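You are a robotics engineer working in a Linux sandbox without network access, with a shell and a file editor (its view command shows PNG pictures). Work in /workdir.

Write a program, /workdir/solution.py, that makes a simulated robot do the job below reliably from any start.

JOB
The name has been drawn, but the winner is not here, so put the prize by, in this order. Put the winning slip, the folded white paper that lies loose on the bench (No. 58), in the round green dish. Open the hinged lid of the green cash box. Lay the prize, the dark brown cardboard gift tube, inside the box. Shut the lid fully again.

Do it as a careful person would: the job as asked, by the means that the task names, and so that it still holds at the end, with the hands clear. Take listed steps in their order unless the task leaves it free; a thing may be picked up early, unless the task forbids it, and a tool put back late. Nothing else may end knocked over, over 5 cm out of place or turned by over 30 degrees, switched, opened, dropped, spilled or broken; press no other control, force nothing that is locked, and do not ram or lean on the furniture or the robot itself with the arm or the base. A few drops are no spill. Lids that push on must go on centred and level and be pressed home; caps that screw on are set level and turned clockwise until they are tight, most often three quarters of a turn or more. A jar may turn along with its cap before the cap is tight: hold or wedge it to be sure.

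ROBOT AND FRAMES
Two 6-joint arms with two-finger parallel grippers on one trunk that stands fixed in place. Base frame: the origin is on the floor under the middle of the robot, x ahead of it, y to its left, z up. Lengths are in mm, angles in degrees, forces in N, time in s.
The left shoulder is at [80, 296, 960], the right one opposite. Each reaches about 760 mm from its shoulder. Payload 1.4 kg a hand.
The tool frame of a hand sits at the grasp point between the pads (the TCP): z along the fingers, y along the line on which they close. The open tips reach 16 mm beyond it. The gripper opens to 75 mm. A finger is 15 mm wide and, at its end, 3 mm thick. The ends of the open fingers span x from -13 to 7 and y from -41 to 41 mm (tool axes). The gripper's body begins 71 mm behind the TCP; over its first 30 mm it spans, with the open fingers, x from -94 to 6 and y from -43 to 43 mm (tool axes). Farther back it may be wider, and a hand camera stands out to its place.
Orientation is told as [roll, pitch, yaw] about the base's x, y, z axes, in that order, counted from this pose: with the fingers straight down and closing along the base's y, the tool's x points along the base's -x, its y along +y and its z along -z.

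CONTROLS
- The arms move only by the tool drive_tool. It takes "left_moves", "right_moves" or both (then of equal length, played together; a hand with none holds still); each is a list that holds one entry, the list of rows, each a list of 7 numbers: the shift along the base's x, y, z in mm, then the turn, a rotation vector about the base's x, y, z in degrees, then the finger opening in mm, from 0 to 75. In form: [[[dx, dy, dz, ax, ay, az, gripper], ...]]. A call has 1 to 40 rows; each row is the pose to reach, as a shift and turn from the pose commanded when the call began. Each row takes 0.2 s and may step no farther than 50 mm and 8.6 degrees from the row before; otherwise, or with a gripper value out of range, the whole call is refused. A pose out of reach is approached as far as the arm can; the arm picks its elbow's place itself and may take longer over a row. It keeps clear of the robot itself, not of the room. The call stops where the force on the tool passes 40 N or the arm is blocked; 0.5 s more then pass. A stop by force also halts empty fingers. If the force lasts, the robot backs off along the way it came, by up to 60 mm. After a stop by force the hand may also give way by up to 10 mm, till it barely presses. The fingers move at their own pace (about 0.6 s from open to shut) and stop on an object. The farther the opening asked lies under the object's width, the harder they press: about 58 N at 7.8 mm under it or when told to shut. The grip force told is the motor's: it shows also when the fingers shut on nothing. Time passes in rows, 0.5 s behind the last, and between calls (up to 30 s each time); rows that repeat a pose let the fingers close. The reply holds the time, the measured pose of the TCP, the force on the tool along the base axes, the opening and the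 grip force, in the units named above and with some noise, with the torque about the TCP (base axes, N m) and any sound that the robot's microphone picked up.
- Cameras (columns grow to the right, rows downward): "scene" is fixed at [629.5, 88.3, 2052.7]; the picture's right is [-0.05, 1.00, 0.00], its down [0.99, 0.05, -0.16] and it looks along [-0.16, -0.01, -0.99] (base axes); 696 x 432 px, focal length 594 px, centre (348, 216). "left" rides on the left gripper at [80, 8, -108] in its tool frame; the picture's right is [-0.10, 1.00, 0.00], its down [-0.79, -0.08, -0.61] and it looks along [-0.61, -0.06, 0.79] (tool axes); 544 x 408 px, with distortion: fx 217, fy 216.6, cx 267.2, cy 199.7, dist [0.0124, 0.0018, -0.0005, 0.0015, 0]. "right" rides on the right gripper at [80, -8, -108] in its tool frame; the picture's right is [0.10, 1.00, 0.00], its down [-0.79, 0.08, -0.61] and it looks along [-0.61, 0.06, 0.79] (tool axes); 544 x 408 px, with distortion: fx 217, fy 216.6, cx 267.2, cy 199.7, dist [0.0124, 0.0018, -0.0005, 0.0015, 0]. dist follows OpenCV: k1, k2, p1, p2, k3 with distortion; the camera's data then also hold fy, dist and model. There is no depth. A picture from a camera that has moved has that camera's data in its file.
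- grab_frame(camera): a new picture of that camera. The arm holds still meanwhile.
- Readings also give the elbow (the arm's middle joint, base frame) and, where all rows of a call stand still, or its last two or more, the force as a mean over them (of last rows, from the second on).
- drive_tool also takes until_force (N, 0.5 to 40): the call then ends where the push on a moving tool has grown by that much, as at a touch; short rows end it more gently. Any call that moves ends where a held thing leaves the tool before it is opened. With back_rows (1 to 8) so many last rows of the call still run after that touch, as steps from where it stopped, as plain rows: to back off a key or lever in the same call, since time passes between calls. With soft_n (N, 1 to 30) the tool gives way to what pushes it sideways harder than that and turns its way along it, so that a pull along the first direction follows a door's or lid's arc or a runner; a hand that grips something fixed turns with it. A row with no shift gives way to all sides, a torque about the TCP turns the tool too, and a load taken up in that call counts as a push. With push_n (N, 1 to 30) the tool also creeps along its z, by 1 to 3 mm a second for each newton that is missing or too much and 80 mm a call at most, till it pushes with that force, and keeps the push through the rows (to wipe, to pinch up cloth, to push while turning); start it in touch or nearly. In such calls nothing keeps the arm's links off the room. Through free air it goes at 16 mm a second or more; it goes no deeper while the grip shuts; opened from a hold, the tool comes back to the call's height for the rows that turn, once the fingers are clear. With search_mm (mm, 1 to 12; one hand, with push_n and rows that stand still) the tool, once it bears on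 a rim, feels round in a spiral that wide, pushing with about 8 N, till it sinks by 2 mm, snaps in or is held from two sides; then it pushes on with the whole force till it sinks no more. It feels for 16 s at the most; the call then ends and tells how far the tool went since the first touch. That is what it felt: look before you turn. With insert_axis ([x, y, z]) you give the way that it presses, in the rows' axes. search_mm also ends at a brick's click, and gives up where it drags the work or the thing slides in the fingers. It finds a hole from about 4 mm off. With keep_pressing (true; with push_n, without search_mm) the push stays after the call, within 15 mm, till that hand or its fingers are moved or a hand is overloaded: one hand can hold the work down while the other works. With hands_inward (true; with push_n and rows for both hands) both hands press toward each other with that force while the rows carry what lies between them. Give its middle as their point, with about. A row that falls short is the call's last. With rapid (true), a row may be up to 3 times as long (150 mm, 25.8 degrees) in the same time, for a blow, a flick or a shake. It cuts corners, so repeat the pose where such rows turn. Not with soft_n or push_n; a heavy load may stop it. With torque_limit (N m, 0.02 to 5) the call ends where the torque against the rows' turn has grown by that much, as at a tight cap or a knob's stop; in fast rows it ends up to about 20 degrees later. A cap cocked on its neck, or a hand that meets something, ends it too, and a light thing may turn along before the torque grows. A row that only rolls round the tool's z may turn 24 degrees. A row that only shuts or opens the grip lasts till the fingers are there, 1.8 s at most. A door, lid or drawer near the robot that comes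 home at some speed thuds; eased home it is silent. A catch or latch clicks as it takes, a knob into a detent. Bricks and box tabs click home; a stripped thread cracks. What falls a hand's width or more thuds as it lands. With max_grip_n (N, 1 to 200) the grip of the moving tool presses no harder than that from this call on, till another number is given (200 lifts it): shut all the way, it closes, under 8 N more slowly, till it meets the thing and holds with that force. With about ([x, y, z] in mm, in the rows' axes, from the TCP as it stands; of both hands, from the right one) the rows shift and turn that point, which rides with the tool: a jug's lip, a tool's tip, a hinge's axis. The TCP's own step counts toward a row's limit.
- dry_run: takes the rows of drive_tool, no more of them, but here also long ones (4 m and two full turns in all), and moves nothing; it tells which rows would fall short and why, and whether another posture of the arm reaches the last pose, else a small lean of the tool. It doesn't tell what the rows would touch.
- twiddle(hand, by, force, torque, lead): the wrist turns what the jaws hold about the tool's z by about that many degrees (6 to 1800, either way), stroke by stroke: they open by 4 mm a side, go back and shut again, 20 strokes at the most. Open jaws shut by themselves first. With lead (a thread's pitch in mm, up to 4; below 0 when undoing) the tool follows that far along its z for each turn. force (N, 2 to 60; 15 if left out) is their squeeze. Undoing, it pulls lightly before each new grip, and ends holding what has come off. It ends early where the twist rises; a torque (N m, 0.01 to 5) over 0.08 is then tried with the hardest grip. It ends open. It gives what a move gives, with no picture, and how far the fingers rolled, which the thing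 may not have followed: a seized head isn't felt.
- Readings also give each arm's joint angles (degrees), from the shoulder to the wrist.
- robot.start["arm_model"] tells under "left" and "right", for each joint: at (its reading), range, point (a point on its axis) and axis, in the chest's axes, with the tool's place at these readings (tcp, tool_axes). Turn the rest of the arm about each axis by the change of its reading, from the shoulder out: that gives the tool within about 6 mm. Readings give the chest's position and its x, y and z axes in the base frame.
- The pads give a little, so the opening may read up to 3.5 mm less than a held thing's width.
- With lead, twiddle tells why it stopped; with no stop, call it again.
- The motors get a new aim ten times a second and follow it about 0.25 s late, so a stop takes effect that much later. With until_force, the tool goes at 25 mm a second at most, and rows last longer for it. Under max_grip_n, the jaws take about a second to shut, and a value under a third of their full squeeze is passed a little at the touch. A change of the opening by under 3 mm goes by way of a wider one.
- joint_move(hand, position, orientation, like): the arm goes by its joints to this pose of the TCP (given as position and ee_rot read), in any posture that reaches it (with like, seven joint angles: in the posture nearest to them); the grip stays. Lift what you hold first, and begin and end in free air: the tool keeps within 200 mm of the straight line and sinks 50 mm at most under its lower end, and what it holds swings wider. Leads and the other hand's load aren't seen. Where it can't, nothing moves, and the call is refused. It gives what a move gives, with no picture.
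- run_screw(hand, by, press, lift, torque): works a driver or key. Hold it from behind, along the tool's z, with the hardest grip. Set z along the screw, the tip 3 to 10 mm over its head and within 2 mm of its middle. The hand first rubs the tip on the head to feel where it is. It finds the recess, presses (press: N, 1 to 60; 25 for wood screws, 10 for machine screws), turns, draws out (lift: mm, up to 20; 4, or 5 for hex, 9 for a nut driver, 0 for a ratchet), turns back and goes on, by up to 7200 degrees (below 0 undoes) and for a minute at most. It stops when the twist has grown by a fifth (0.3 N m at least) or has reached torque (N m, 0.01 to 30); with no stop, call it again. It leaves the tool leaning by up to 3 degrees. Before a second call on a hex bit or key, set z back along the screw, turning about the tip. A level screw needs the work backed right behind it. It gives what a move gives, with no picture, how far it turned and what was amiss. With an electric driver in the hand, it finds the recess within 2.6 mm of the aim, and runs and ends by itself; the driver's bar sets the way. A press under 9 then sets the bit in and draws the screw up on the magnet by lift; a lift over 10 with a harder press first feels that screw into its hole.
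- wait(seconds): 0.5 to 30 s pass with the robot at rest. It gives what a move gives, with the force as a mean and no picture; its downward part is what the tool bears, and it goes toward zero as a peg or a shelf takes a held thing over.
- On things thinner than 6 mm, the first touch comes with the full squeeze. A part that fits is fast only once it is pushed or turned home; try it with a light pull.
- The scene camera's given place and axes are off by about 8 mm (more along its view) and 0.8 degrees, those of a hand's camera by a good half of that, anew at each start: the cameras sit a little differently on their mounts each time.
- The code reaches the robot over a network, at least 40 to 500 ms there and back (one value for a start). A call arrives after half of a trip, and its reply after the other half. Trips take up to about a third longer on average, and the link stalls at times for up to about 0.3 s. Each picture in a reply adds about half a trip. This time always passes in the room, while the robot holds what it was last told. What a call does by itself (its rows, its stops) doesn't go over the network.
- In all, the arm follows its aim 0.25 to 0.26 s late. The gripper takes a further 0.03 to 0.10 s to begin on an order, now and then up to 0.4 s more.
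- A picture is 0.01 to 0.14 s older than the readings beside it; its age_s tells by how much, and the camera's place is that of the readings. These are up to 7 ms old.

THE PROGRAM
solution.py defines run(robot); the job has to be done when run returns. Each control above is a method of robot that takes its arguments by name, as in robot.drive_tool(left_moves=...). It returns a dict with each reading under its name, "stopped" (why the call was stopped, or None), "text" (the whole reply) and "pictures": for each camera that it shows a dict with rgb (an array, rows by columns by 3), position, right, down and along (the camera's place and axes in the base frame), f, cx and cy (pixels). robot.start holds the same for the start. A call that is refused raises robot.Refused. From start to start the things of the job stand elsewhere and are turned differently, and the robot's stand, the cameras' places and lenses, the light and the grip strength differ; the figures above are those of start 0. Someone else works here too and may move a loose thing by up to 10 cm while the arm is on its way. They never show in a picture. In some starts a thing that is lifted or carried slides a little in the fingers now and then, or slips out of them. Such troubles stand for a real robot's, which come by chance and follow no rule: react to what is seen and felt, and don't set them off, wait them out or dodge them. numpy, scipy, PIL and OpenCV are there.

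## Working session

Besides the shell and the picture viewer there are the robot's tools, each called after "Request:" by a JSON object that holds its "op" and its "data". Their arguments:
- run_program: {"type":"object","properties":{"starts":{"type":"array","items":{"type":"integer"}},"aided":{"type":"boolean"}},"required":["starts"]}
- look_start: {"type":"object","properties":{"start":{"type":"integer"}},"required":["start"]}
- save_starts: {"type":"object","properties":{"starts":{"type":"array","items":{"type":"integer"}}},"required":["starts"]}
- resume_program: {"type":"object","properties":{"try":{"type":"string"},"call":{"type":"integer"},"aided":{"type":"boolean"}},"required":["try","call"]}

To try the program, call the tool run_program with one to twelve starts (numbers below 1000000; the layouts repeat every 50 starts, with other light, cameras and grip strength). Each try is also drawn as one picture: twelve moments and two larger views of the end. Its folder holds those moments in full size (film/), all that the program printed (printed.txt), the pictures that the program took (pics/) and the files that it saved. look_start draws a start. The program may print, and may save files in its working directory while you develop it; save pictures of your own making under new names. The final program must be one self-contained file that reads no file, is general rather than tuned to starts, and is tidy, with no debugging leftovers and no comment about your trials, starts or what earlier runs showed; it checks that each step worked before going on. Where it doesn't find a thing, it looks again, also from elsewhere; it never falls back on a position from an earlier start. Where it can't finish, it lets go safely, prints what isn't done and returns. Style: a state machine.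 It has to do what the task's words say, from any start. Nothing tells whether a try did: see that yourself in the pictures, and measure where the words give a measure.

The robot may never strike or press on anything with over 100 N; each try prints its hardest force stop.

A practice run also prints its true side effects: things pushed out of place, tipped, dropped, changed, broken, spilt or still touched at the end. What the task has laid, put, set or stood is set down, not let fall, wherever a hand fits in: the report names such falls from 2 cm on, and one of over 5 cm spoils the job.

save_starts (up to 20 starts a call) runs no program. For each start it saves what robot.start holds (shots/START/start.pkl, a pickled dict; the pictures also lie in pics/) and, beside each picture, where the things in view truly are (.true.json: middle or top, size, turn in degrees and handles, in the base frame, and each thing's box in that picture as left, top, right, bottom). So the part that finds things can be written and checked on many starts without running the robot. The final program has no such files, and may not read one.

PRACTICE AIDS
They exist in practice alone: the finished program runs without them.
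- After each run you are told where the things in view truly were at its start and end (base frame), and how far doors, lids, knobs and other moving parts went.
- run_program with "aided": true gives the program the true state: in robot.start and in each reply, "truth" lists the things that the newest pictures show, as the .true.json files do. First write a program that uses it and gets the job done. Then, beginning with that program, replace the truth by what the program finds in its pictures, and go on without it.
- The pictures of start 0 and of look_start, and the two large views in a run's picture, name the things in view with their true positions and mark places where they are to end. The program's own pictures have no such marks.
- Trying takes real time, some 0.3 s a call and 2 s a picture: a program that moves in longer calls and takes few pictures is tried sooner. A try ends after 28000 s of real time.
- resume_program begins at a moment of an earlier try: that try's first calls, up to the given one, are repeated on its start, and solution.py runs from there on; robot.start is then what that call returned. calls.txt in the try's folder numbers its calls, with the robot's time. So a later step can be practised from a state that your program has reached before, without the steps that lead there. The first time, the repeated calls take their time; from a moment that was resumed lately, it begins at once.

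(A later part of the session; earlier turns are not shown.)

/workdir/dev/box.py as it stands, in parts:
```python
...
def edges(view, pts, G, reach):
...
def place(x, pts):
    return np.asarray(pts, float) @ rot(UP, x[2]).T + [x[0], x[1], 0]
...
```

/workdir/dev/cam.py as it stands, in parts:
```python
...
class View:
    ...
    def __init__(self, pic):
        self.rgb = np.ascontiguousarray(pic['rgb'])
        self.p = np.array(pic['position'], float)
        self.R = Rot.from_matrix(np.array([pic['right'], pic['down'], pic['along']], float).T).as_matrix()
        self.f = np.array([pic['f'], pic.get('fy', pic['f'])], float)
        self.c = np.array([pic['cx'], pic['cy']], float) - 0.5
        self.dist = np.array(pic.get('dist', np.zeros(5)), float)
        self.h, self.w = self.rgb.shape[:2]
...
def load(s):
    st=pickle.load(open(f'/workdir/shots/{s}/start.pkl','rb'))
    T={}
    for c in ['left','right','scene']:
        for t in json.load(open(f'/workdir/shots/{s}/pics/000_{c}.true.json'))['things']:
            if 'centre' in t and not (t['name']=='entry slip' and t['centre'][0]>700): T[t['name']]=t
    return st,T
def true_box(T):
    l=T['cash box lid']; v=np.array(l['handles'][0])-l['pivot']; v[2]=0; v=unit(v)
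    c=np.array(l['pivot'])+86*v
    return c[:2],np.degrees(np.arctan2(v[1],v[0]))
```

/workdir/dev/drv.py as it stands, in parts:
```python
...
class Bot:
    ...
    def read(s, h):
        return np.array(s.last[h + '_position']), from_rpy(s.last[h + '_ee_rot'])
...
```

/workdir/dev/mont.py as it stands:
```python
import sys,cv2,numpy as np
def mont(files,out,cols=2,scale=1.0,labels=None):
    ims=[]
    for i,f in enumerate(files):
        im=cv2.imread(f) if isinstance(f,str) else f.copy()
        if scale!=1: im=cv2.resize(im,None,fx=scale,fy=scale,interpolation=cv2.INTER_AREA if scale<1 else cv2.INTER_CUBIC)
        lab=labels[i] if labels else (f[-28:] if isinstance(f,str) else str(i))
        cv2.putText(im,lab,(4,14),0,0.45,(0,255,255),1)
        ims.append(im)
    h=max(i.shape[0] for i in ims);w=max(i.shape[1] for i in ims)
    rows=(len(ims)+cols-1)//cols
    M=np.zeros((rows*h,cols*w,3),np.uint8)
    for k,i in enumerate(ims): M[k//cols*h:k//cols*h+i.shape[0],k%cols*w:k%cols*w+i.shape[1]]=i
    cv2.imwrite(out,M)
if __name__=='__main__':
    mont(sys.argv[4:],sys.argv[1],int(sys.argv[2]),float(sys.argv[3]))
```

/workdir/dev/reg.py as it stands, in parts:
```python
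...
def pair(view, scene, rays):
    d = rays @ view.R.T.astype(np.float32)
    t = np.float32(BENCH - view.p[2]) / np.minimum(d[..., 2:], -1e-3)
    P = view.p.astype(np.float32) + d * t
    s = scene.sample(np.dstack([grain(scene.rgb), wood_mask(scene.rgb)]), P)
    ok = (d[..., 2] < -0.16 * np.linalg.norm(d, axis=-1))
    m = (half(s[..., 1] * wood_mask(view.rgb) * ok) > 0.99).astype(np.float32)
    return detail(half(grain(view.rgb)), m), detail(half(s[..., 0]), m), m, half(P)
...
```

View /workdir/dev/m1.png

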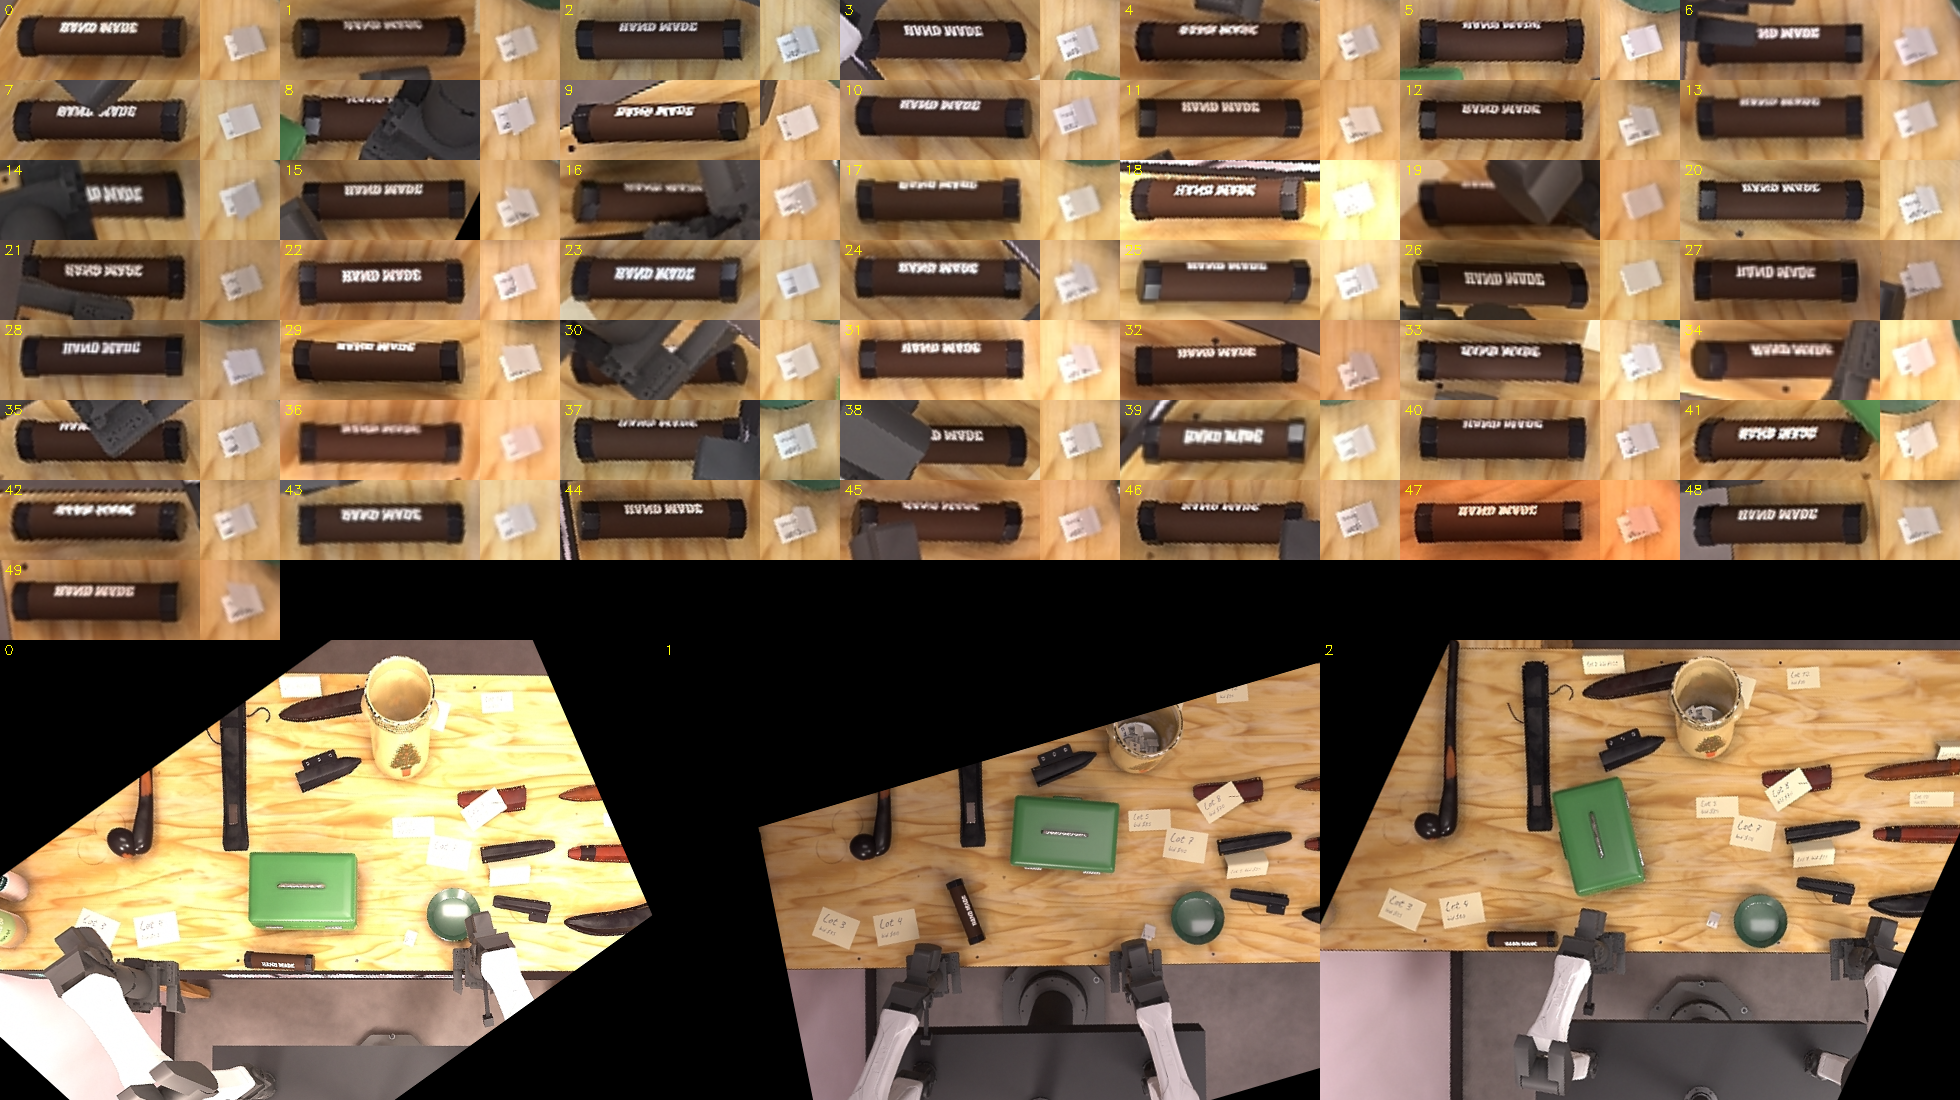

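```bash
cd /workdir; mkdir -p src; cat > src/a_geom.py <<'E'
"""Put the winning slip in the dish, then shut the gift tube in the cash box.

Things are located in the scene picture. A hand's picture is matched to the grain
of the bench in that picture, which tells where the hand truly is. Grips and
paths are searched against a model of the arm and of what stands on the bench.
Lengths are in mm and angles in degrees. A spot is (x, y, heading) on the bench.
"""
import copy

import cv2
import numpy as np
from scipy import ndimage
from scipy.optimize import least_squares
from scipy.spatial.transform import Rotation

RNG = np.random.default_rng(0)
X, Y, Z = np.eye(3)
DOWN = np.diag([-1.0, 1.0, -1.0])
BENCH = 910.0


class Setback(Exception):
    """A step did not work as planned."""


# ---------------------------------------------------------------- geometry

def unit(v):
    return v / np.linalg.norm(v, axis=-1, keepdims=True)


def spin(vector):
    """Rotation matrices of rotation vectors."""
    vector = np.asarray(vector, float)
    matrices = Rotation.from_rotvec(vector.reshape(-1, 3), degrees=True).as_matrix()
    return matrices.reshape(vector.shape + (3,))


def turn(axis, angle):
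    return spin(np.multiply.outer(angle, axis))


def turn_between(start, end):
    return Rotation.from_matrix(end @ np.swapaxes(start, -1, -2)).as_rotvec(degrees=True)


def apply(matrix, vector):
    return np.einsum('...ij,...j->...i', matrix, vector)


def vec(*parts):
    return np.stack(np.broadcast_arrays(*parts), -1).astype(float)


def placed(spot, points):
    """Points of a thing, given in its own frame, when it stands at a spot."""
    spot = np.asarray(spot, float)
    return apply(turn(Z, spot[..., 2]), points) + vec(spot[..., 0], spot[..., 1], BENCH)


def within(spot, points):
    """The inverse of placed()."""
    return (points - placed(spot, np.zeros(3))) @ turn(Z, spot[2])


def apart(a, b):
    return np.hypot(a[0] - b[0], a[1] - b[1])


def wrapped(angle, period=360.0):
    return (angle + period / 2) % period - period / 2


def search(score, low, high, count, rounds, seeds=()):
    """Maximise a vectorised score between bounds by ever narrower random draws."""
    low, high = np.asarray(low, float), np.asarray(high, float)
    draws = np.vstack([*seeds, RNG.uniform(low, high, (2 * count, len(low)))])
    for done in range(rounds):
        values = score(draws)
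        order = np.argsort(-values)[:max(count // (10 + 5 * done), 3)]
        best = draws[order]
        noise = RNG.normal(size=(count, len(low))) * (high - low) * 0.13 * 0.62 ** done
        offspring = best[RNG.integers(len(best), size=count)] + noise
        draws = np.vstack([best, np.clip(offspring, low, high)])
    return best[0], values[order[0]]


# ------------------------------------------------------ shapes of the things

def rounded_rectangle(half_x, half_y, height, radius=9.0):
    t = np.radians([0, 30, 60, 90])
    corner = vec(half_x + radius * (np.cos(t) - 1), half_y + radius * (np.sin(t) - 1), height)
    return np.vstack([corner * [i, j, 1] for i in (1, -1) for j in (1, -1)])


def circle(radius, height):
    t = np.radians(np.arange(0, 360, 18))
    return vec(radius * np.cos(t), radius * np.sin(t), height)


def octagon(along):
    t = np.radians(np.arange(22.5, 360, 45))
    return vec(along, 21 * np.cos(t), 20 + 21 * np.sin(t))


# A shape is a list of convex parts. The x axis of the box runs from hinge to tab,
# that of the tube along it and that of the slip away from its fold.
HINGE = np.array([-86.0, 0.0, 54.0])
WIDE_OPEN = 105.0
BOX_BODY = np.vstack([rounded_rectangle(77, 118, 1), rounded_rectangle(83, 124, 54)])
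BOX_LID = np.vstack([rounded_rectangle(*size) for size in
                     ((83, 124, 54), (81, 122, 75), (71, 112, 81), (53, 94, 82))])
TUBE = [np.vstack([octagon(-81.5), octagon(81.5)])]
DISH = [np.vstack([circle(48, 0), circle(65, 24)])]
SLIP = [vec([-19, -19, 17, 17], [-13, 13, -13, 13], 1),
        vec([-19, -19, -6, -6], [-13, 13, -13, 13], [0, 0, 29, 29])]


def box_shape(lid):
    return [BOX_BODY, HINGE + apply(turn(Y, -lid), BOX_LID - HINGE)]

E
cat > src/b_see.py <<'E'

# ---------------------------------------------------------------- pictures

WOOD_COLOUR = np.float32([215, 175, 118])


def blur(image, sigma):
    return cv2.GaussianBlur(image, (0, 0), sigma)


def halved(image):
    return cv2.resize(image, None, fx=0.5, fy=0.5, interpolation=cv2.INTER_AREA)


def grown(mask, pixels):
    return cv2.dilate(np.uint8(mask), np.ones((2 * pixels + 1,) * 2, np.uint8)) > 0


class View:
    """A picture, sorted by colour, with the place and the lens of its camera."""

    def __init__(self, picture, gain=None):
        raw = np.float32(picture['rgb'])
        axes = np.array([picture['right'], picture['down'], picture['along']], float).T
        self.place = np.array(picture['position'], float)
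        self.axes = Rotation.from_matrix(axes).as_matrix()
        self.focus = np.array([picture['f'], picture.get('fy', picture['f'])])
        self.centre = np.array([picture['cx'], picture['cy']]) - 0.5
        self.distortion = picture.get('dist', np.zeros(5))
        self.size = raw.shape[:2]
        self.hidden = np.zeros(self.size, bool)
        self.gain = self.balance(raw) if gain is None else gain
        self.rgb = raw * self.gain
        r, g, b = cv2.split(blur(self.rgb, 0.7))
        self.grain = np.log(self.rgb[..., 2] + 0.5 * self.rgb[..., 1] + 20)
        self.greenness = g - r
        self.green = (g - r > 2 + 0.04 * g) & (g > 0.95 * b)
        self.white = (g > 90) & (b > 0.85 * g) & (r > g) & (r < 1.3 * g)
        self.wood = (r > 80) & (r > 0.97 * g) & (g > 0.66 * r) & (b < 0.88 * g)
        self.dark = (r < 125) & (g < 85) & ~self.green & ~(self.wood & (b < 0.72 * g))
        self.brown = self.dark & (r > 1.25 * g + 2) & (r < 2 * g + 4) & (g > b)

    @staticmethod
    def balance(raw):
        """Gains that give the bench its usual colour."""
        r, g, b = cv2.split(raw)
        wood = (r >= 0.97 * g) & (g > 0.45 * r) & (b < 0.8 * g) & (r > 100)
        return WOOD_COLOUR / np.median(raw[wood], 0) if wood.sum() > 1000 else np.float32(1)

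    def bend(self, n):
        k1, k2, p1, p2, k3 = map(float, self.distortion)
        x, y = np.clip(n[..., 0], -3, 3), np.clip(n[..., 1], -3, 3)
        r = x * x + y * y
        radial = r * (k1 + r * (k2 + r * k3))
        return np.stack([x * radial + 2 * p1 * x * y + p2 * (r + 2 * x * x),
                         y * radial + 2 * p2 * x * y + p1 * (r + 2 * y * y)], -1)

    def lens(self, local):
        n = local[..., :2] / np.maximum(local[..., 2:], 5.0)
        return (n + self.bend(n)) * self.focus + self.centre

    def project(self, points):
        return self.lens((points - self.place) @ self.axes)

    def rays(self, pixels):
        """Lines of sight in the camera's axes."""
        n = seen = (pixels - self.centre) / self.focus
        for _ in range(3):
            n = seen - self.bend(n)
        return unit(vec(n[..., 0], n[..., 1], 1))

    def hit(self, rays, height):
        """Where lines of sight come down to a height over the bench."""
        way = rays @ self.axes.T
        return self.place + way * (BENCH + height - self.place[2]) / np.minimum(way[..., 2:], -1e-3)

    def sample(self, image, points):
        pixels = np.float32(self.project(points))
        return cv2.remap(image, pixels[..., 0], pixels[..., 1], cv2.INTER_LINEAR)

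    def silhouette(self, parts):
        mask = np.zeros(self.size, np.uint8)
        for points in parts:
            cv2.fillConvexPoly(mask, cv2.convexHull(np.int32(8 * self.project(points))), 1, shift=3)
        return mask > 0

    def outline(self, shape, spot):
        return self.silhouette([placed(spot, part) for part in shape])

    def moved(self, error, about):
        """The view with its camera turned about a point and shifted."""
        view, rotation = copy.copy(self), spin(error[3:])
        view.place = about + rotation @ (self.place - about) + error[:3]
        view.axes = rotation @ self.axes
        return view


# -------------------------------------------------- where a hand truly is

FINGER_EDGE = np.array([[-24, 37.5, -12], [-13, 37.5, 4], [-4, 37.5, 14], [6, 38.3, 15],
                        [6, 40.4, 15], [6, 42.8, 1], [6, 45.4, -12], [6, 49.8, -24]])


def find_mount(view, tcp, axes):
    """How far a hand's camera sits off its given place, from the open fingers' edges."""
    ends = np.array([(a * [1, side, 1], b * [1, side, 1]) for side in (1, -1)
                     for a, b in zip(FINGER_EDGE, FINGER_EDGE[1:])]) @ axes.T + tcp
    along = np.repeat(ends[:, 1] - ends[:, 0], 5, 0)
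    shares = np.tile(np.linspace(0.15, 0.85, 5), len(ends))
    points = np.repeat(ends[:, 0], 5, 0) + along * shares[:, None]
    du, dv = unit(view.project(points + unit(along)) - view.project(points)).T[..., None]
    slope_v, slope_u = np.gradient(blur(np.sqrt(view.rgb), 0.9), axis=(0, 1))
    best = np.zeros(3)
    for steps in (np.arange(-14, 14.1, 1.0), np.arange(-1.2, 1.3, 0.2)):
        shifts = best + vec(*np.meshgrid(steps, steps, steps)).reshape(-1, 3)
        seen = points - (shifts @ axes.T)[:, None]
        su, sv = view.sample(slope_u, seen), view.sample(slope_v, seen)
        edge = np.linalg.norm(su * dv - sv * du, axis=-1) - np.linalg.norm(su * du + sv * dv, axis=-1)
        best = shifts[np.sqrt(np.maximum(edge, 0)).mean(1).argmax()]
    return best


class GrainMatch:
    """Finds the error (shift, turn) of a hand's pose from the grain of the bench."""

    def __init__(self, view, scene, tcp, expected, spread):
        self.view, self.scene, self.tcp = view, scene, tcp
        self.expected, self.spread = expected, np.asarray(spread, float)
        self.rays = view.rays(vec(*np.indices(view.size)[::-1]))
        self.bare = ~grown(~view.wood | view.hidden, 2)
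        self.reference = np.dstack([scene.grain, ~grown(~scene.wood | scene.hidden, 2)])

    def compare(self, error):
        """The grain as seen and as foretold, where both show the bench, and the points there."""
        view = self.view.moved(error, self.tcp)
        points = view.hit(self.rays, 0)
        foretold = self.scene.sample(self.reference, points)
        steep = self.rays @ view.axes[2] < -0.14
        both = np.float32(halved(foretold[..., 1] * self.bare * steep) > 0.99)

        def mean(image, sigma):
            return blur(image * both, sigma) / (blur(both, sigma) + 1e-4)

        def detail(image):
            band = mean(image, 0.9) - mean(image, 4)
            return both * band / np.sqrt(mean(band * band, 7) + 0.008 ** 2)

        return detail(halved(view.grain)), detail(halved(foretold[..., 0])), both > 0, halved(points)

    def by_patches(self, error, reach, size=14):
        seen, foretold, both, points = self.compare(error)
        seen = np.pad(seen, reach)
        matches, centres = [], []
        for v in range(size, both.shape[0] - size, 12):
            for u in range(size, both.shape[1] - size, 16):
                patch = np.s_[v - size:v + size + 1, u - size:u + size + 1]
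                if both[v, u] and both[patch].mean() > 0.45:
                    around = seen[v - size:, u - size:][:2 * (size + reach) + 1, :2 * (size + reach) + 1]
                    match = cv2.matchTemplate(around, foretold[patch], cv2.TM_CCORR_NORMED)
                    matches.append(np.pad(np.maximum(match, 0) ** 2, 1))
                    centres.append((u, v))
        if len(centres) < 6:
            return error
        matches, centres = np.array(matches), np.array(centres)
        matches += ndimage.maximum_filter(matches, (1, 3, 3))
        points = points[centres[:, 1], centres[:, 0]] - self.tcp

        def score(errors):
            local = (points - errors[:, None, :3]) @ spin(errors[:, 3:]) + self.tcp
            shift = self.view.project(local) / 2 - 0.25 - centres
            u, v = np.clip(np.rint(shift + reach + 1), 0, 2 * reach + 2).astype(int).T
            unlikely = (((errors - self.expected) / self.spread) ** 2).sum(1)
            return matches[np.arange(len(centres)), v.T, u.T].mean(1) - 0.004 * unlikely

        seeds = [error, error + RNG.normal(size=(3000, 6)) * self.spread * reach / 22]
        return search(score, error - 3 * self.spread, error + 3 * self.spread, 2000, 7, seeds)[0]

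    def solve(self):
        """The error, or None if the two pictures do not agree."""
        error = self.by_patches(self.by_patches(self.expected, 22), 8)
        for _ in range(6):
            seen, foretold, both, points = self.compare(error)
            inner = ~grown(~both, 1)
            if inner.sum() < 1200:
                return None
            alike = blur(seen * foretold, 6) / np.sqrt(blur(seen ** 2, 6) * blur(foretold ** 2, 6) + 1e-6)
            slope = vec(*np.gradient((seen + foretold) / 2)[::-1])[inner]
            pixels = np.array([self.view.moved(error + step, self.tcp).project(points[inner]) / 2
                               for step in np.vstack([np.zeros(6), 0.1 * np.eye(6)])])
            effect = ((pixels[1:] - pixels[0]) * slope).sum(-1) / 0.1
            weighted = effect * np.clip(alike[inner], 0, 1) ** 4 / 12
            pull = weighted @ (foretold - seen)[inner] - (error - self.expected) / self.spread ** 2
            error = error + 1.3 * np.linalg.solve(weighted @ effect.T + np.diag(self.spread ** -2), pull)
        agreement = (seen * foretold).sum() / np.sqrt((seen ** 2).sum() * (foretold ** 2).sum())
        trace('   match', error, 'agreement', round(float(agreement), 2), inner.sum())  #DEV
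        return error if agreement > 0.55 else None


# ----------------------------------------------------------- finding things

def fit_outline(view, weight, shape, seed, reach, swing):
    """The spot near seed at which the shape covers the most weight in the picture."""
    limit = np.array(view.size[::-1])

    def score(spots):
        parts = [view.project(placed(spots[:, None], part)) for part in shape]
        pixels = np.concatenate(parts, 1)
        low = np.clip(pixels.min(1), 0, limit - 1).astype(int)
        high = np.clip(pixels.max(1) + 2, low + 1, limit).astype(int)
        values = []
        for i, (a, b) in enumerate(zip(low, high)):
            mask = np.zeros((b - a)[::-1], np.uint8)
            for part in parts:
                cv2.fillConvexPoly(mask, cv2.convexHull(np.int32(8 * (part[i] - a))), 1, shift=3)
            values.append((weight[a[1]:b[1], a[0]:b[0]] * mask).sum())
        return np.array(values)

    span = np.array([reach, reach, swing])
    return search(score, seed - span, seed + span, 160, 8, [seed])


def candidates(view, seeds, colour, neutral, shape, allowed):
    """Fit the shape to each likely blob of seeds.

    Yields the spot, the pixels that it covers, the share of them that has the thing's
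    colour and the share of their surroundings that has it too.
    """
    points = np.vstack(shape)
    known = ~(neutral | view.hidden)
    weight = np.float32(np.where(colour, 1, -1) * known)
    _, _, stats, centres = cv2.connectedComponentsWithStats(np.uint8(seeds & ~view.hidden))
    for area, centre in zip(stats[1:, cv2.CC_STAT_AREA], centres[1:]):
        seed = view.hit(view.rays(centre), points[:, 2].mean()) * [1, 1, 0]
        if area < 20 or not allowed(seed):
            continue
        if not 0.15 < area / (view.outline(shape, seed).sum() + 1) < 3.5:
            continue
        spot, _ = fit_outline(view, weight, shape, seed, 10 + 0.25 * np.ptp(points[:, 0]), 180)
        whole = view.outline(shape, spot)
        inside = whole & known
        if inside.sum() > max(20, 0.35 * whole.sum()):
            margin = 1 + int(np.sqrt(whole.sum()) / 15)
            ring = grown(whole, 2 * margin + 1) & ~grown(whole, margin)
            yield spot, inside, colour[inside].mean(), (colour & known)[ring].mean()


def best_spot(rated, least):
    trace('   rated', sorted([(round(float(v), 2), s.round().tolist()) for v, s in rated])[::-1][:3])  #DEV
    value, spot = max(rated, key=lambda pair: pair[0], default=(-1, None))
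    return spot if value > least else None


def find_slip(view, allowed):
    white = ~grown(~grown(view.white, 1), 1)
    found = candidates(view, white, white, view.dark, SLIP, allowed)
    return best_spot([(fill - 2 * spill, spot) for spot, _, fill, spill in found], 0.45)


def find_dish(view, allowed):
    green = ndimage.binary_fill_holes(~grown(~grown(view.green, 2), 2))
    found = candidates(view, green, green, view.hidden, DISH, allowed)
    return best_spot([(fill - spill, spot) for spot, _, fill, spill in found], 0.55)


def find_tube(view, allowed):
    seeds = grown(~grown(~grown(view.brown, 1), 2), 1)
    found = candidates(view, seeds, view.dark, view.white & grown(view.brown, 3), TUBE, allowed)
    rated = []
    for spot, inside, fill, spill in found:
        caps = view.outline([np.vstack([octagon(69 * end), octagon(82 * end)]) for end in (1, -1)], spot)
        shares = [(view.brown & part).sum() / ((view.dark & part).sum() + 1)
                  for part in (inside & ~caps, inside & caps)]
        rated.append((fill - 0.5 * spill + shares[0] - 0.5 * shares[1], spot))
    return best_spot(rated, 1.1)


def fit_box_edges(view, spot, lid):
    """Refine the spot of the box on the edges between its green and the bench."""
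    steps = np.arange(-6, 6.1, 0.25)
    greenness = np.where(view.hidden, np.float32(np.nan), view.greenness)
    start = spot
    for _ in range(3):
        points, normals = [], []
        for part in box_shape(lid):
            corners = view.project(placed(spot, part))
            hull = cv2.convexHull(np.float32(corners), returnPoints=False)[:, 0]
            for i, j in zip(hull, np.roll(hull, -1)):
                shares = np.linspace(0, 1, int(np.linalg.norm(part[j] - part[i]) / 4) + 1)[1:-1]
                points += [part[i] + share * (part[j] - part[i]) for share in shares]
                normals += [unit(corners[j] - corners[i])[::-1] * [1, -1]] * len(shares)
        points, normals = np.array(points), np.array(normals)
        across = view.project(placed(spot, points))[:, None] + normals[:, None] * steps[:, None]
        profile = cv2.remap(greenness, *np.float32(across.T).swapaxes(1, 2), cv2.INTER_CUBIC,
                            borderValue=np.nan)
        clear = np.isfinite(profile).all(1) & (profile[:, 0] > 8) & (profile[:, -1] < 0)
        steepest = (profile[clear, :-8] - profile[clear, 8:]).argmax(1) + 4
        edge, points, normals = across[clear, steepest], points[clear], normals[clear]

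        def misfit(trial):
            off = ((view.project(placed(trial, points)) - edge) * normals).sum(1)
            return np.r_[off, 0.3 * (trial - start)]

        spot = least_squares(misfit, spot, loss='soft_l1', f_scale=0.5).x
    return spot


def tab_evidence(view, spot):
    """Above zero if the shut box has its tab, not its two hinges, toward its x axis."""
    along = np.arange(-108.0, 109, 2)
    plain = (abs(abs(along) - 42) < 4) | (abs(along) > 97)
    trend = vec(1, along)
    evidence = 0.0
    for side in (1, -1):
        strip = placed(spot, vec(side * np.arange(80.0, 95), along[:, None], 57))
        colours = np.sqrt(view.sample(view.rgb, strip)).reshape(len(along), -1)
        odd = colours - trend @ np.linalg.lstsq(trend[plain], colours[plain], rcond=None)[0]
        tab, *hinges = (np.sqrt((odd[abs(along - middle) < half].mean(0) ** 2).mean())
                        for middle, half in ((0, 29), (70, 16), (-70, 16)))
        evidence += side * (tab - min(hinges))
    return evidence


def find_box(view, before):
    """The spot of the box and the angle of its lid. before is its last spot, if any."""
    green = ndimage.binary_fill_holes(view.green)
    labels, count = ndimage.label(ndimage.binary_opening(green, iterations=3))
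    if not count:
        return None, 0.0
    blob = labels == np.bincount(labels.ravel())[1:].argmax() + 1
    weight = np.float32(np.where(green, 1, np.where(view.white, -0.2, -1)) * ~view.hidden)
    seed = view.hit(view.rays(np.argwhere(blob).mean(0)[::-1]), 60)
    if before is None:
        lid, (spot, _) = 0.0, fit_outline(view, weight, box_shape(0), seed * [1, 1, 0], 50, 90)
        spot = fit_box_edges(view, spot, lid)
        trace('   tab evidence', tab_evidence(view, spot))  #DEV
        spot[2] += 0 if tab_evidence(view, spot) > 0 else 180
    else:
        seed[2] = before[2]
        fits = {lid: fit_outline(view, weight, box_shape(lid), seed, 70, 40) for lid in (0.0, WIDE_OPEN)}
        trace('   lid fits', fits)  #DEV
        lid = max(fits, key=lambda angle: fits[angle][1])
        spot = fit_box_edges(view, fits[lid][0], lid)
    covered = green[view.outline(box_shape(lid), spot) & ~view.hidden]
    return (spot if covered.sum() > 0.7 * len(covered) else None), lid

E
cat > dev/head.py <<'E'
np.set_printoptions(precision=1, suppress=True, linewidth=200)
def trace(*a): print(*a)
E
cat > dev/lib.py <<'E'
import glob, pickle, json, time, sys
for f in sorted(glob.glob('/workdir/src/*.py'))+['/workdir/dev/head.py']:
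    exec(compile(open(f).read(), f, 'exec'))
from mont import mont
from cam import load, true_box
def draw(view, items, k=1):
    im=np.uint8(np.clip(view.rgb,0,255))[...,::-1].copy()
    im[view.hidden]=im[view.hidden]//2+np.uint8([60,0,0])
    im=cv2.resize(im,None,fx=k,fy=k,interpolation=cv2.INTER_CUBIC)
    for shape,spot in items:
        if spot is not None:
            for p in shape: cv2.polylines(im,[cv2.convexHull(np.int32((view.project(placed(spot,p))+.5)*k))],True,(255,0,255),1)
    return im
E
cat > dev/t8.py <<'E'
import sys; sys.path.insert(0,'dev')
import lib; from lib import *
R=[]
lib.trace=lambda *a:R.append(a)
for s in range(50):
    R.clear(); t=time.time()
    st,T=load(s); v=View(st['pictures']['scene']); c,a=true_box(T)
    b,_=find_box(v,None); off=b[:2]-c
    v.hidden|=grown(v.outline(box_shape(0),b),3)
    ok=lambda p:T['entry slip']['centre'][0]+off[0]-95<p[0]<T['entry slip']['centre'][0]+345 and abs(p[1])<650
    d=find_dish(v,ok); tu=find_tube(v,ok)
    if d is not None: v.hidden|=v.outline(DISH,d)
    if tu is not None: v.hidden|=v.outline(TUBE,tu)
    sl=find_slip(v,ok)
    e=lambda x,n,y,per:None if x is None else np.r_[x[:2]-off-T[n]['centre'][:2],wrapped(x[2]-y,per)].round().astype(int).tolist()
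    sc=lambda i:[x[0] for x in R[i][1]]
    print(s,round(wrapped(b[2]-a),1),round(abs(R[0][1]),2),'dish',e(d,'green dish',0,1),sc(1),'tube',e(tu,'gift tube',T['gift tube']['yaw'],180),sc(2),'slip',e(sl,'entry slip',-19,360),sc(3),round(time.time()-t,1))
E
python3 dev/t8.py
```

```text
0 0.5 3.6 dish [3, 4, 0] [0.93] tube [-1, -1, 1] [1.48, 1.0, 0.77] slip [306, -499, 112] [1.0, 0.97, 0.97] 0.4
1 -0.1 0.88 dish [-1, 3, 0] [0.93] tube [364, -970, 1] [1.28, 1.02, 0.69] slip [-3, 2, 180] [0.97, 0.58, 0.55] 0.4
2 0.4 2.16 dish [0, 4, 0] [0.95] tube [-1, 1, -1] [1.66, 1.22] slip [0, 2, -3] [0.95, 0.65, 0.33] 0.4
3 0.5 2.51 dish [1, 4, 0] [0.91] tube [-3, -5, 2] [1.43] slip [-2, 2, 178] [0.91, 0.55, 0.27] 0.4
4 0.2 1.6 dish [2, 1, 0] [0.92, 0.22] tube None [0.73] slip [-2, 1, -180] [0.89, 0.85, 0.58] 0.3
5 0.1 2.4 dish [2, 2, 0] [0.96] tube [1, -3, 0] [1.64, 1.06] slip [0, 1, -176] [0.89, 0.85, 0.74] 0.4
6 -0.9 2.37 dish [-5, 5, 0] [0.95] tube [0, 3, 1] [1.45] slip [-7, 6, 178] [0.96, 0.8, 0.37] 0.3
7 -0.0 0.81 dish [0, 2, 0] [0.96] tube None [1.06, 0.81, 0.24] slip [0, 0, 3] [0.97, 0.94, 0.9] 0.5
8 0.1 2.52 dish [-4, -6, 0] [0.99] tube None [1.04, 0.74] slip [-7, -3, -178] [0.98, 0.84] 0.3
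9 -0.5 3.21 dish [-2, 3, 0] [0.95, 0.54, 0.35] tube [1, 2, 0] [1.55] slip [-45, 690, -56] [1.0, 0.96, 0.92] 0.4
10 0.5 2.1 dish [1, -5, 0] [0.98] tube [-2, 1, 1] [1.66] slip [-4, -4, -178] [0.97, 0.89, 0.68] 0.3
11 -0.3 2.17 dish [0, 6, 0] [0.94, 0.4, 0.4] tube [5, -5, 0] [1.49, 1.23] slip [0, 2, -1] [0.95, 0.94, 0.7] 0.4
12 -0.4 3.27 dish [1, 7, 0] [0.93] tube [1, 4, 1] [1.62, 1.04, 0.88] slip [-31, 358, 92] [0.95, 0.89, 0.86] 0.4
13 -0.1 1.93 dish [-2, -3, 0] [0.98] tube [-3, 3, -2] [1.61, 0.9] slip [-4, -3, -2] [0.89, 0.75] 0.3
14 0.0 2.0 dish [3, -1, 0] [0.96] tube None [0.82, 0.78] slip [-1, -2, -180] [0.96, 0.95, 0.8] 0.3
15 -0.8 3.53 dish [-3, 7, 0] [0.93] tube [2, 2, -2] [1.72, 1.13, 0.95] slip [-5, 6, 174] [0.94, 0.34, 0.33] 0.4
16 0.3 0.18 dish [1, -1, 0] [0.93, 0.25] tube [350, -546, 83] [1.14, 0.8, 0.67] slip [-4, -1, -176] [0.97, 0.84, 0.37] 0.4
17 -0.4 2.98 dish [0, 4, 0] [0.93] tube [1, -3, -1] [1.59] slip [-3, 2, -179] [0.95, 0.8, 0.74] 0.5
18 0.5 1.68 dish None [] tube [-10, 3, 4] [1.42, 1.22, 1.05] slip [287, -496, -159] [0.98, 0.9, 0.81] 0.7
19 0.4 1.52 dish [4, 4, 0] [0.93] tube None [0.78, 0.72] slip [3, 1, 0] [0.99, 0.87, 0.74] 0.3
20 0.4 1.64 dish [3, 5, 0] [0.93] tube [-1, 1, 1] [1.64, 1.04] slip [298, 446, 23] [0.96, 0.93, 0.7] 0.3
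21 0.1 1.45 dish [3, 4, 0] [0.92] tube None [0.96, 0.85, 0.59] slip [1, 0, -1] [0.96, 0.85, 0.63] 0.3
22 -0.3 2.92 dish [-3, 0, 0] [0.97, 0.43, 0.29] tube [0, 2, -2] [1.52, 1.03] slip [-3, 0, -4] [0.83, 0.77, 0.72] 0.4
23 0.3 0.7 dish [1, 0, 0] [0.97] tube [-4, 1, 0] [1.5, 1.02] slip [-2, 0, 1] [0.95, 0.61, 0.61] 0.4
24 -0.4 0.55 dish [-1, 3, 0] [0.92] tube [-2, 3, 1] [1.58, 1.02] slip [-3, 2, 179] [0.92, 0.89, 0.59] 0.4
25 0.3 1.66 dish [1, 1, 0] [0.95] tube [2, 2, 0] [1.53] slip [-34, 351, 105] [0.94, 0.87, 0.71] 0.5
26 1.1 0.58 dish [5, -4, 0] [0.96] tube [426, -731, 40] [1.4, 1.24, 1.1] slip [0, -5, 2] [0.97, 0.93, 0.9] 0.6
27 0.9 3.0 dish [3, -1, 0] [0.95] tube [-3, -2, 1] [1.61, 0.95, 0.75] slip [297, 439, 171] [0.97, 0.95, 0.82] 0.3
28 -0.2 1.95 dish [4, 6, 0] [0.93] tube [3, -4, 2] [1.56, 1.0] slip [302, 435, 0] [0.97, 0.96, 0.47] 0.3
29 -0.1 1.18 dish [2, 3, 0] [0.95, 0.32] tube [3, 3, 1] [1.5, 1.09, 0.91] slip [-1, -1, 6] [0.93, 0.85, 0.76] 0.5
30 -0.1 1.09 dish [-2, 1, 0] [0.95] tube None [1.07] slip [-3, 3, 178] [0.93, 0.77, 0.46] 0.4
31 0.1 2.98 dish [1, 1, 0] [0.9] tube [-1, 3, -1] [1.57, 1.02] slip [298, 438, 179] [0.92, 0.75, 0.22] 0.3
32 -0.7 0.65 dish [-3, 12, 0] [0.89] tube [4, 2, -3] [1.57] slip [14, 592, -151] [1.0, 0.92, 0.91] 0.3
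33 0.5 1.62 dish [2, 2, 0] [0.93] tube [-1, -4, 0] [1.44] slip [-1, 0, 180] [0.94, 0.84, 0.72] 0.4
34 -0.8 0.49 dish [-6, -6, 0] [0.95, 0.43, 0.3] tube None [1.09] slip [-28, 410, -77] [0.85, 0.85, 0.83] 0.4
35 0.7 0.79 dish [1, -1, 0] [0.96] tube [248, 320, -36] [1.11, 1.0, 0.56] slip [0, -2, 1] [0.95, 0.5, 0.29] 0.4
36 0.1 2.12 dish [3, 2, 0] [0.86, 0.42, 0.16] tube [-1, -4, 1] [1.42, 1.02, 1.0] slip [300, 444, 0] [0.96, 0.89, 0.32] 0.5
37 0.0 0.55 dish [-3, 1, 0] [0.97, 0.21] tube [352, -647, -77] [1.11, 0.88] slip [20, -294, 101] [0.92, 0.88, 0.32] 0.5
38 1.3 0.95 dish [3, 0, 0] [0.98] tube None [0.81] slip [1, -2, -2] [0.98, 0.89, 0.86] 0.4
39 -1.0 0.22 dish [-6, 3, 0] [0.94] tube [-17, 10, 7] [1.12, 1.07, 1.01] slip [-6, 3, 178] [0.88, 0.63, 0.18] 0.4
40 0.3 0.54 dish [0, -1, 0] [0.96, 0.33, 0.2] tube [-2, 2, 0] [1.7, 0.75] slip [-5, -1, 178] [0.99, 0.95, 0.93] 0.5
41 -0.7 2.7 dish [-3, 1, 0] [0.97, 0.35, 0.24] tube [4, -7, -1] [1.31, 0.7] slip [-27, 515, -175] [0.88, 0.76, 0.17] 0.4
42 -0.2 2.5 dish [-2, 0, 0] [0.94] tube [3, 2, -1] [1.36, 1.15] slip [-5, 1, 180] [0.98, 0.87, 0.53] 0.3
43 -0.2 1.45 dish [-3, -1, 0] [0.94] tube [-3, 5, -1] [1.53] slip [-6, 1, -179] [0.96, 0.9, 0.77] 0.4
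44 -0.6 1.59 dish [-2, 3, 0] [0.94] tube [-3, -2, 0] [1.51, 0.87] slip [-4, 3, 178] [0.97, 0.9, 0.73] 0.4
45 0.4 1.45 dish [4, 5, 0] [0.92, 0.21] tube [306, -875, 5] [1.21, 0.98, 0.62] slip [29, -197, 119] [0.86, 0.83, 0.81] 0.5
46 0.9 1.93 dish [1, -1, 0] [0.97, 0.25] tube None [0.94, 0.93] slip [-2, -1, -179] [0.99, 0.81, 0.5] 0.4
47 -0.5 2.02 dish [-2, 5, 0] [0.89, 0.43, 0.38] tube [3, -1, -1] [1.45, 1.08, 0.99] slip [2, 3, 97] [0.78, 0.65, 0.42] 0.6
48 -0.4 1.51 dish [0, 5, 0] [0.95] tube [-2, 3, -1] [1.62, 1.03, 0.98] slip [-4, 4, -179] [0.95, 0.85, 0.56] 0.5
49 0.9 3.24 dish [5, 3, 0] [0.93, 0.17] tube [-7, 1, 1] [1.59, 1.06] slip [0, 2, 178] [0.94, 0.86, 0.75] 0.4
```

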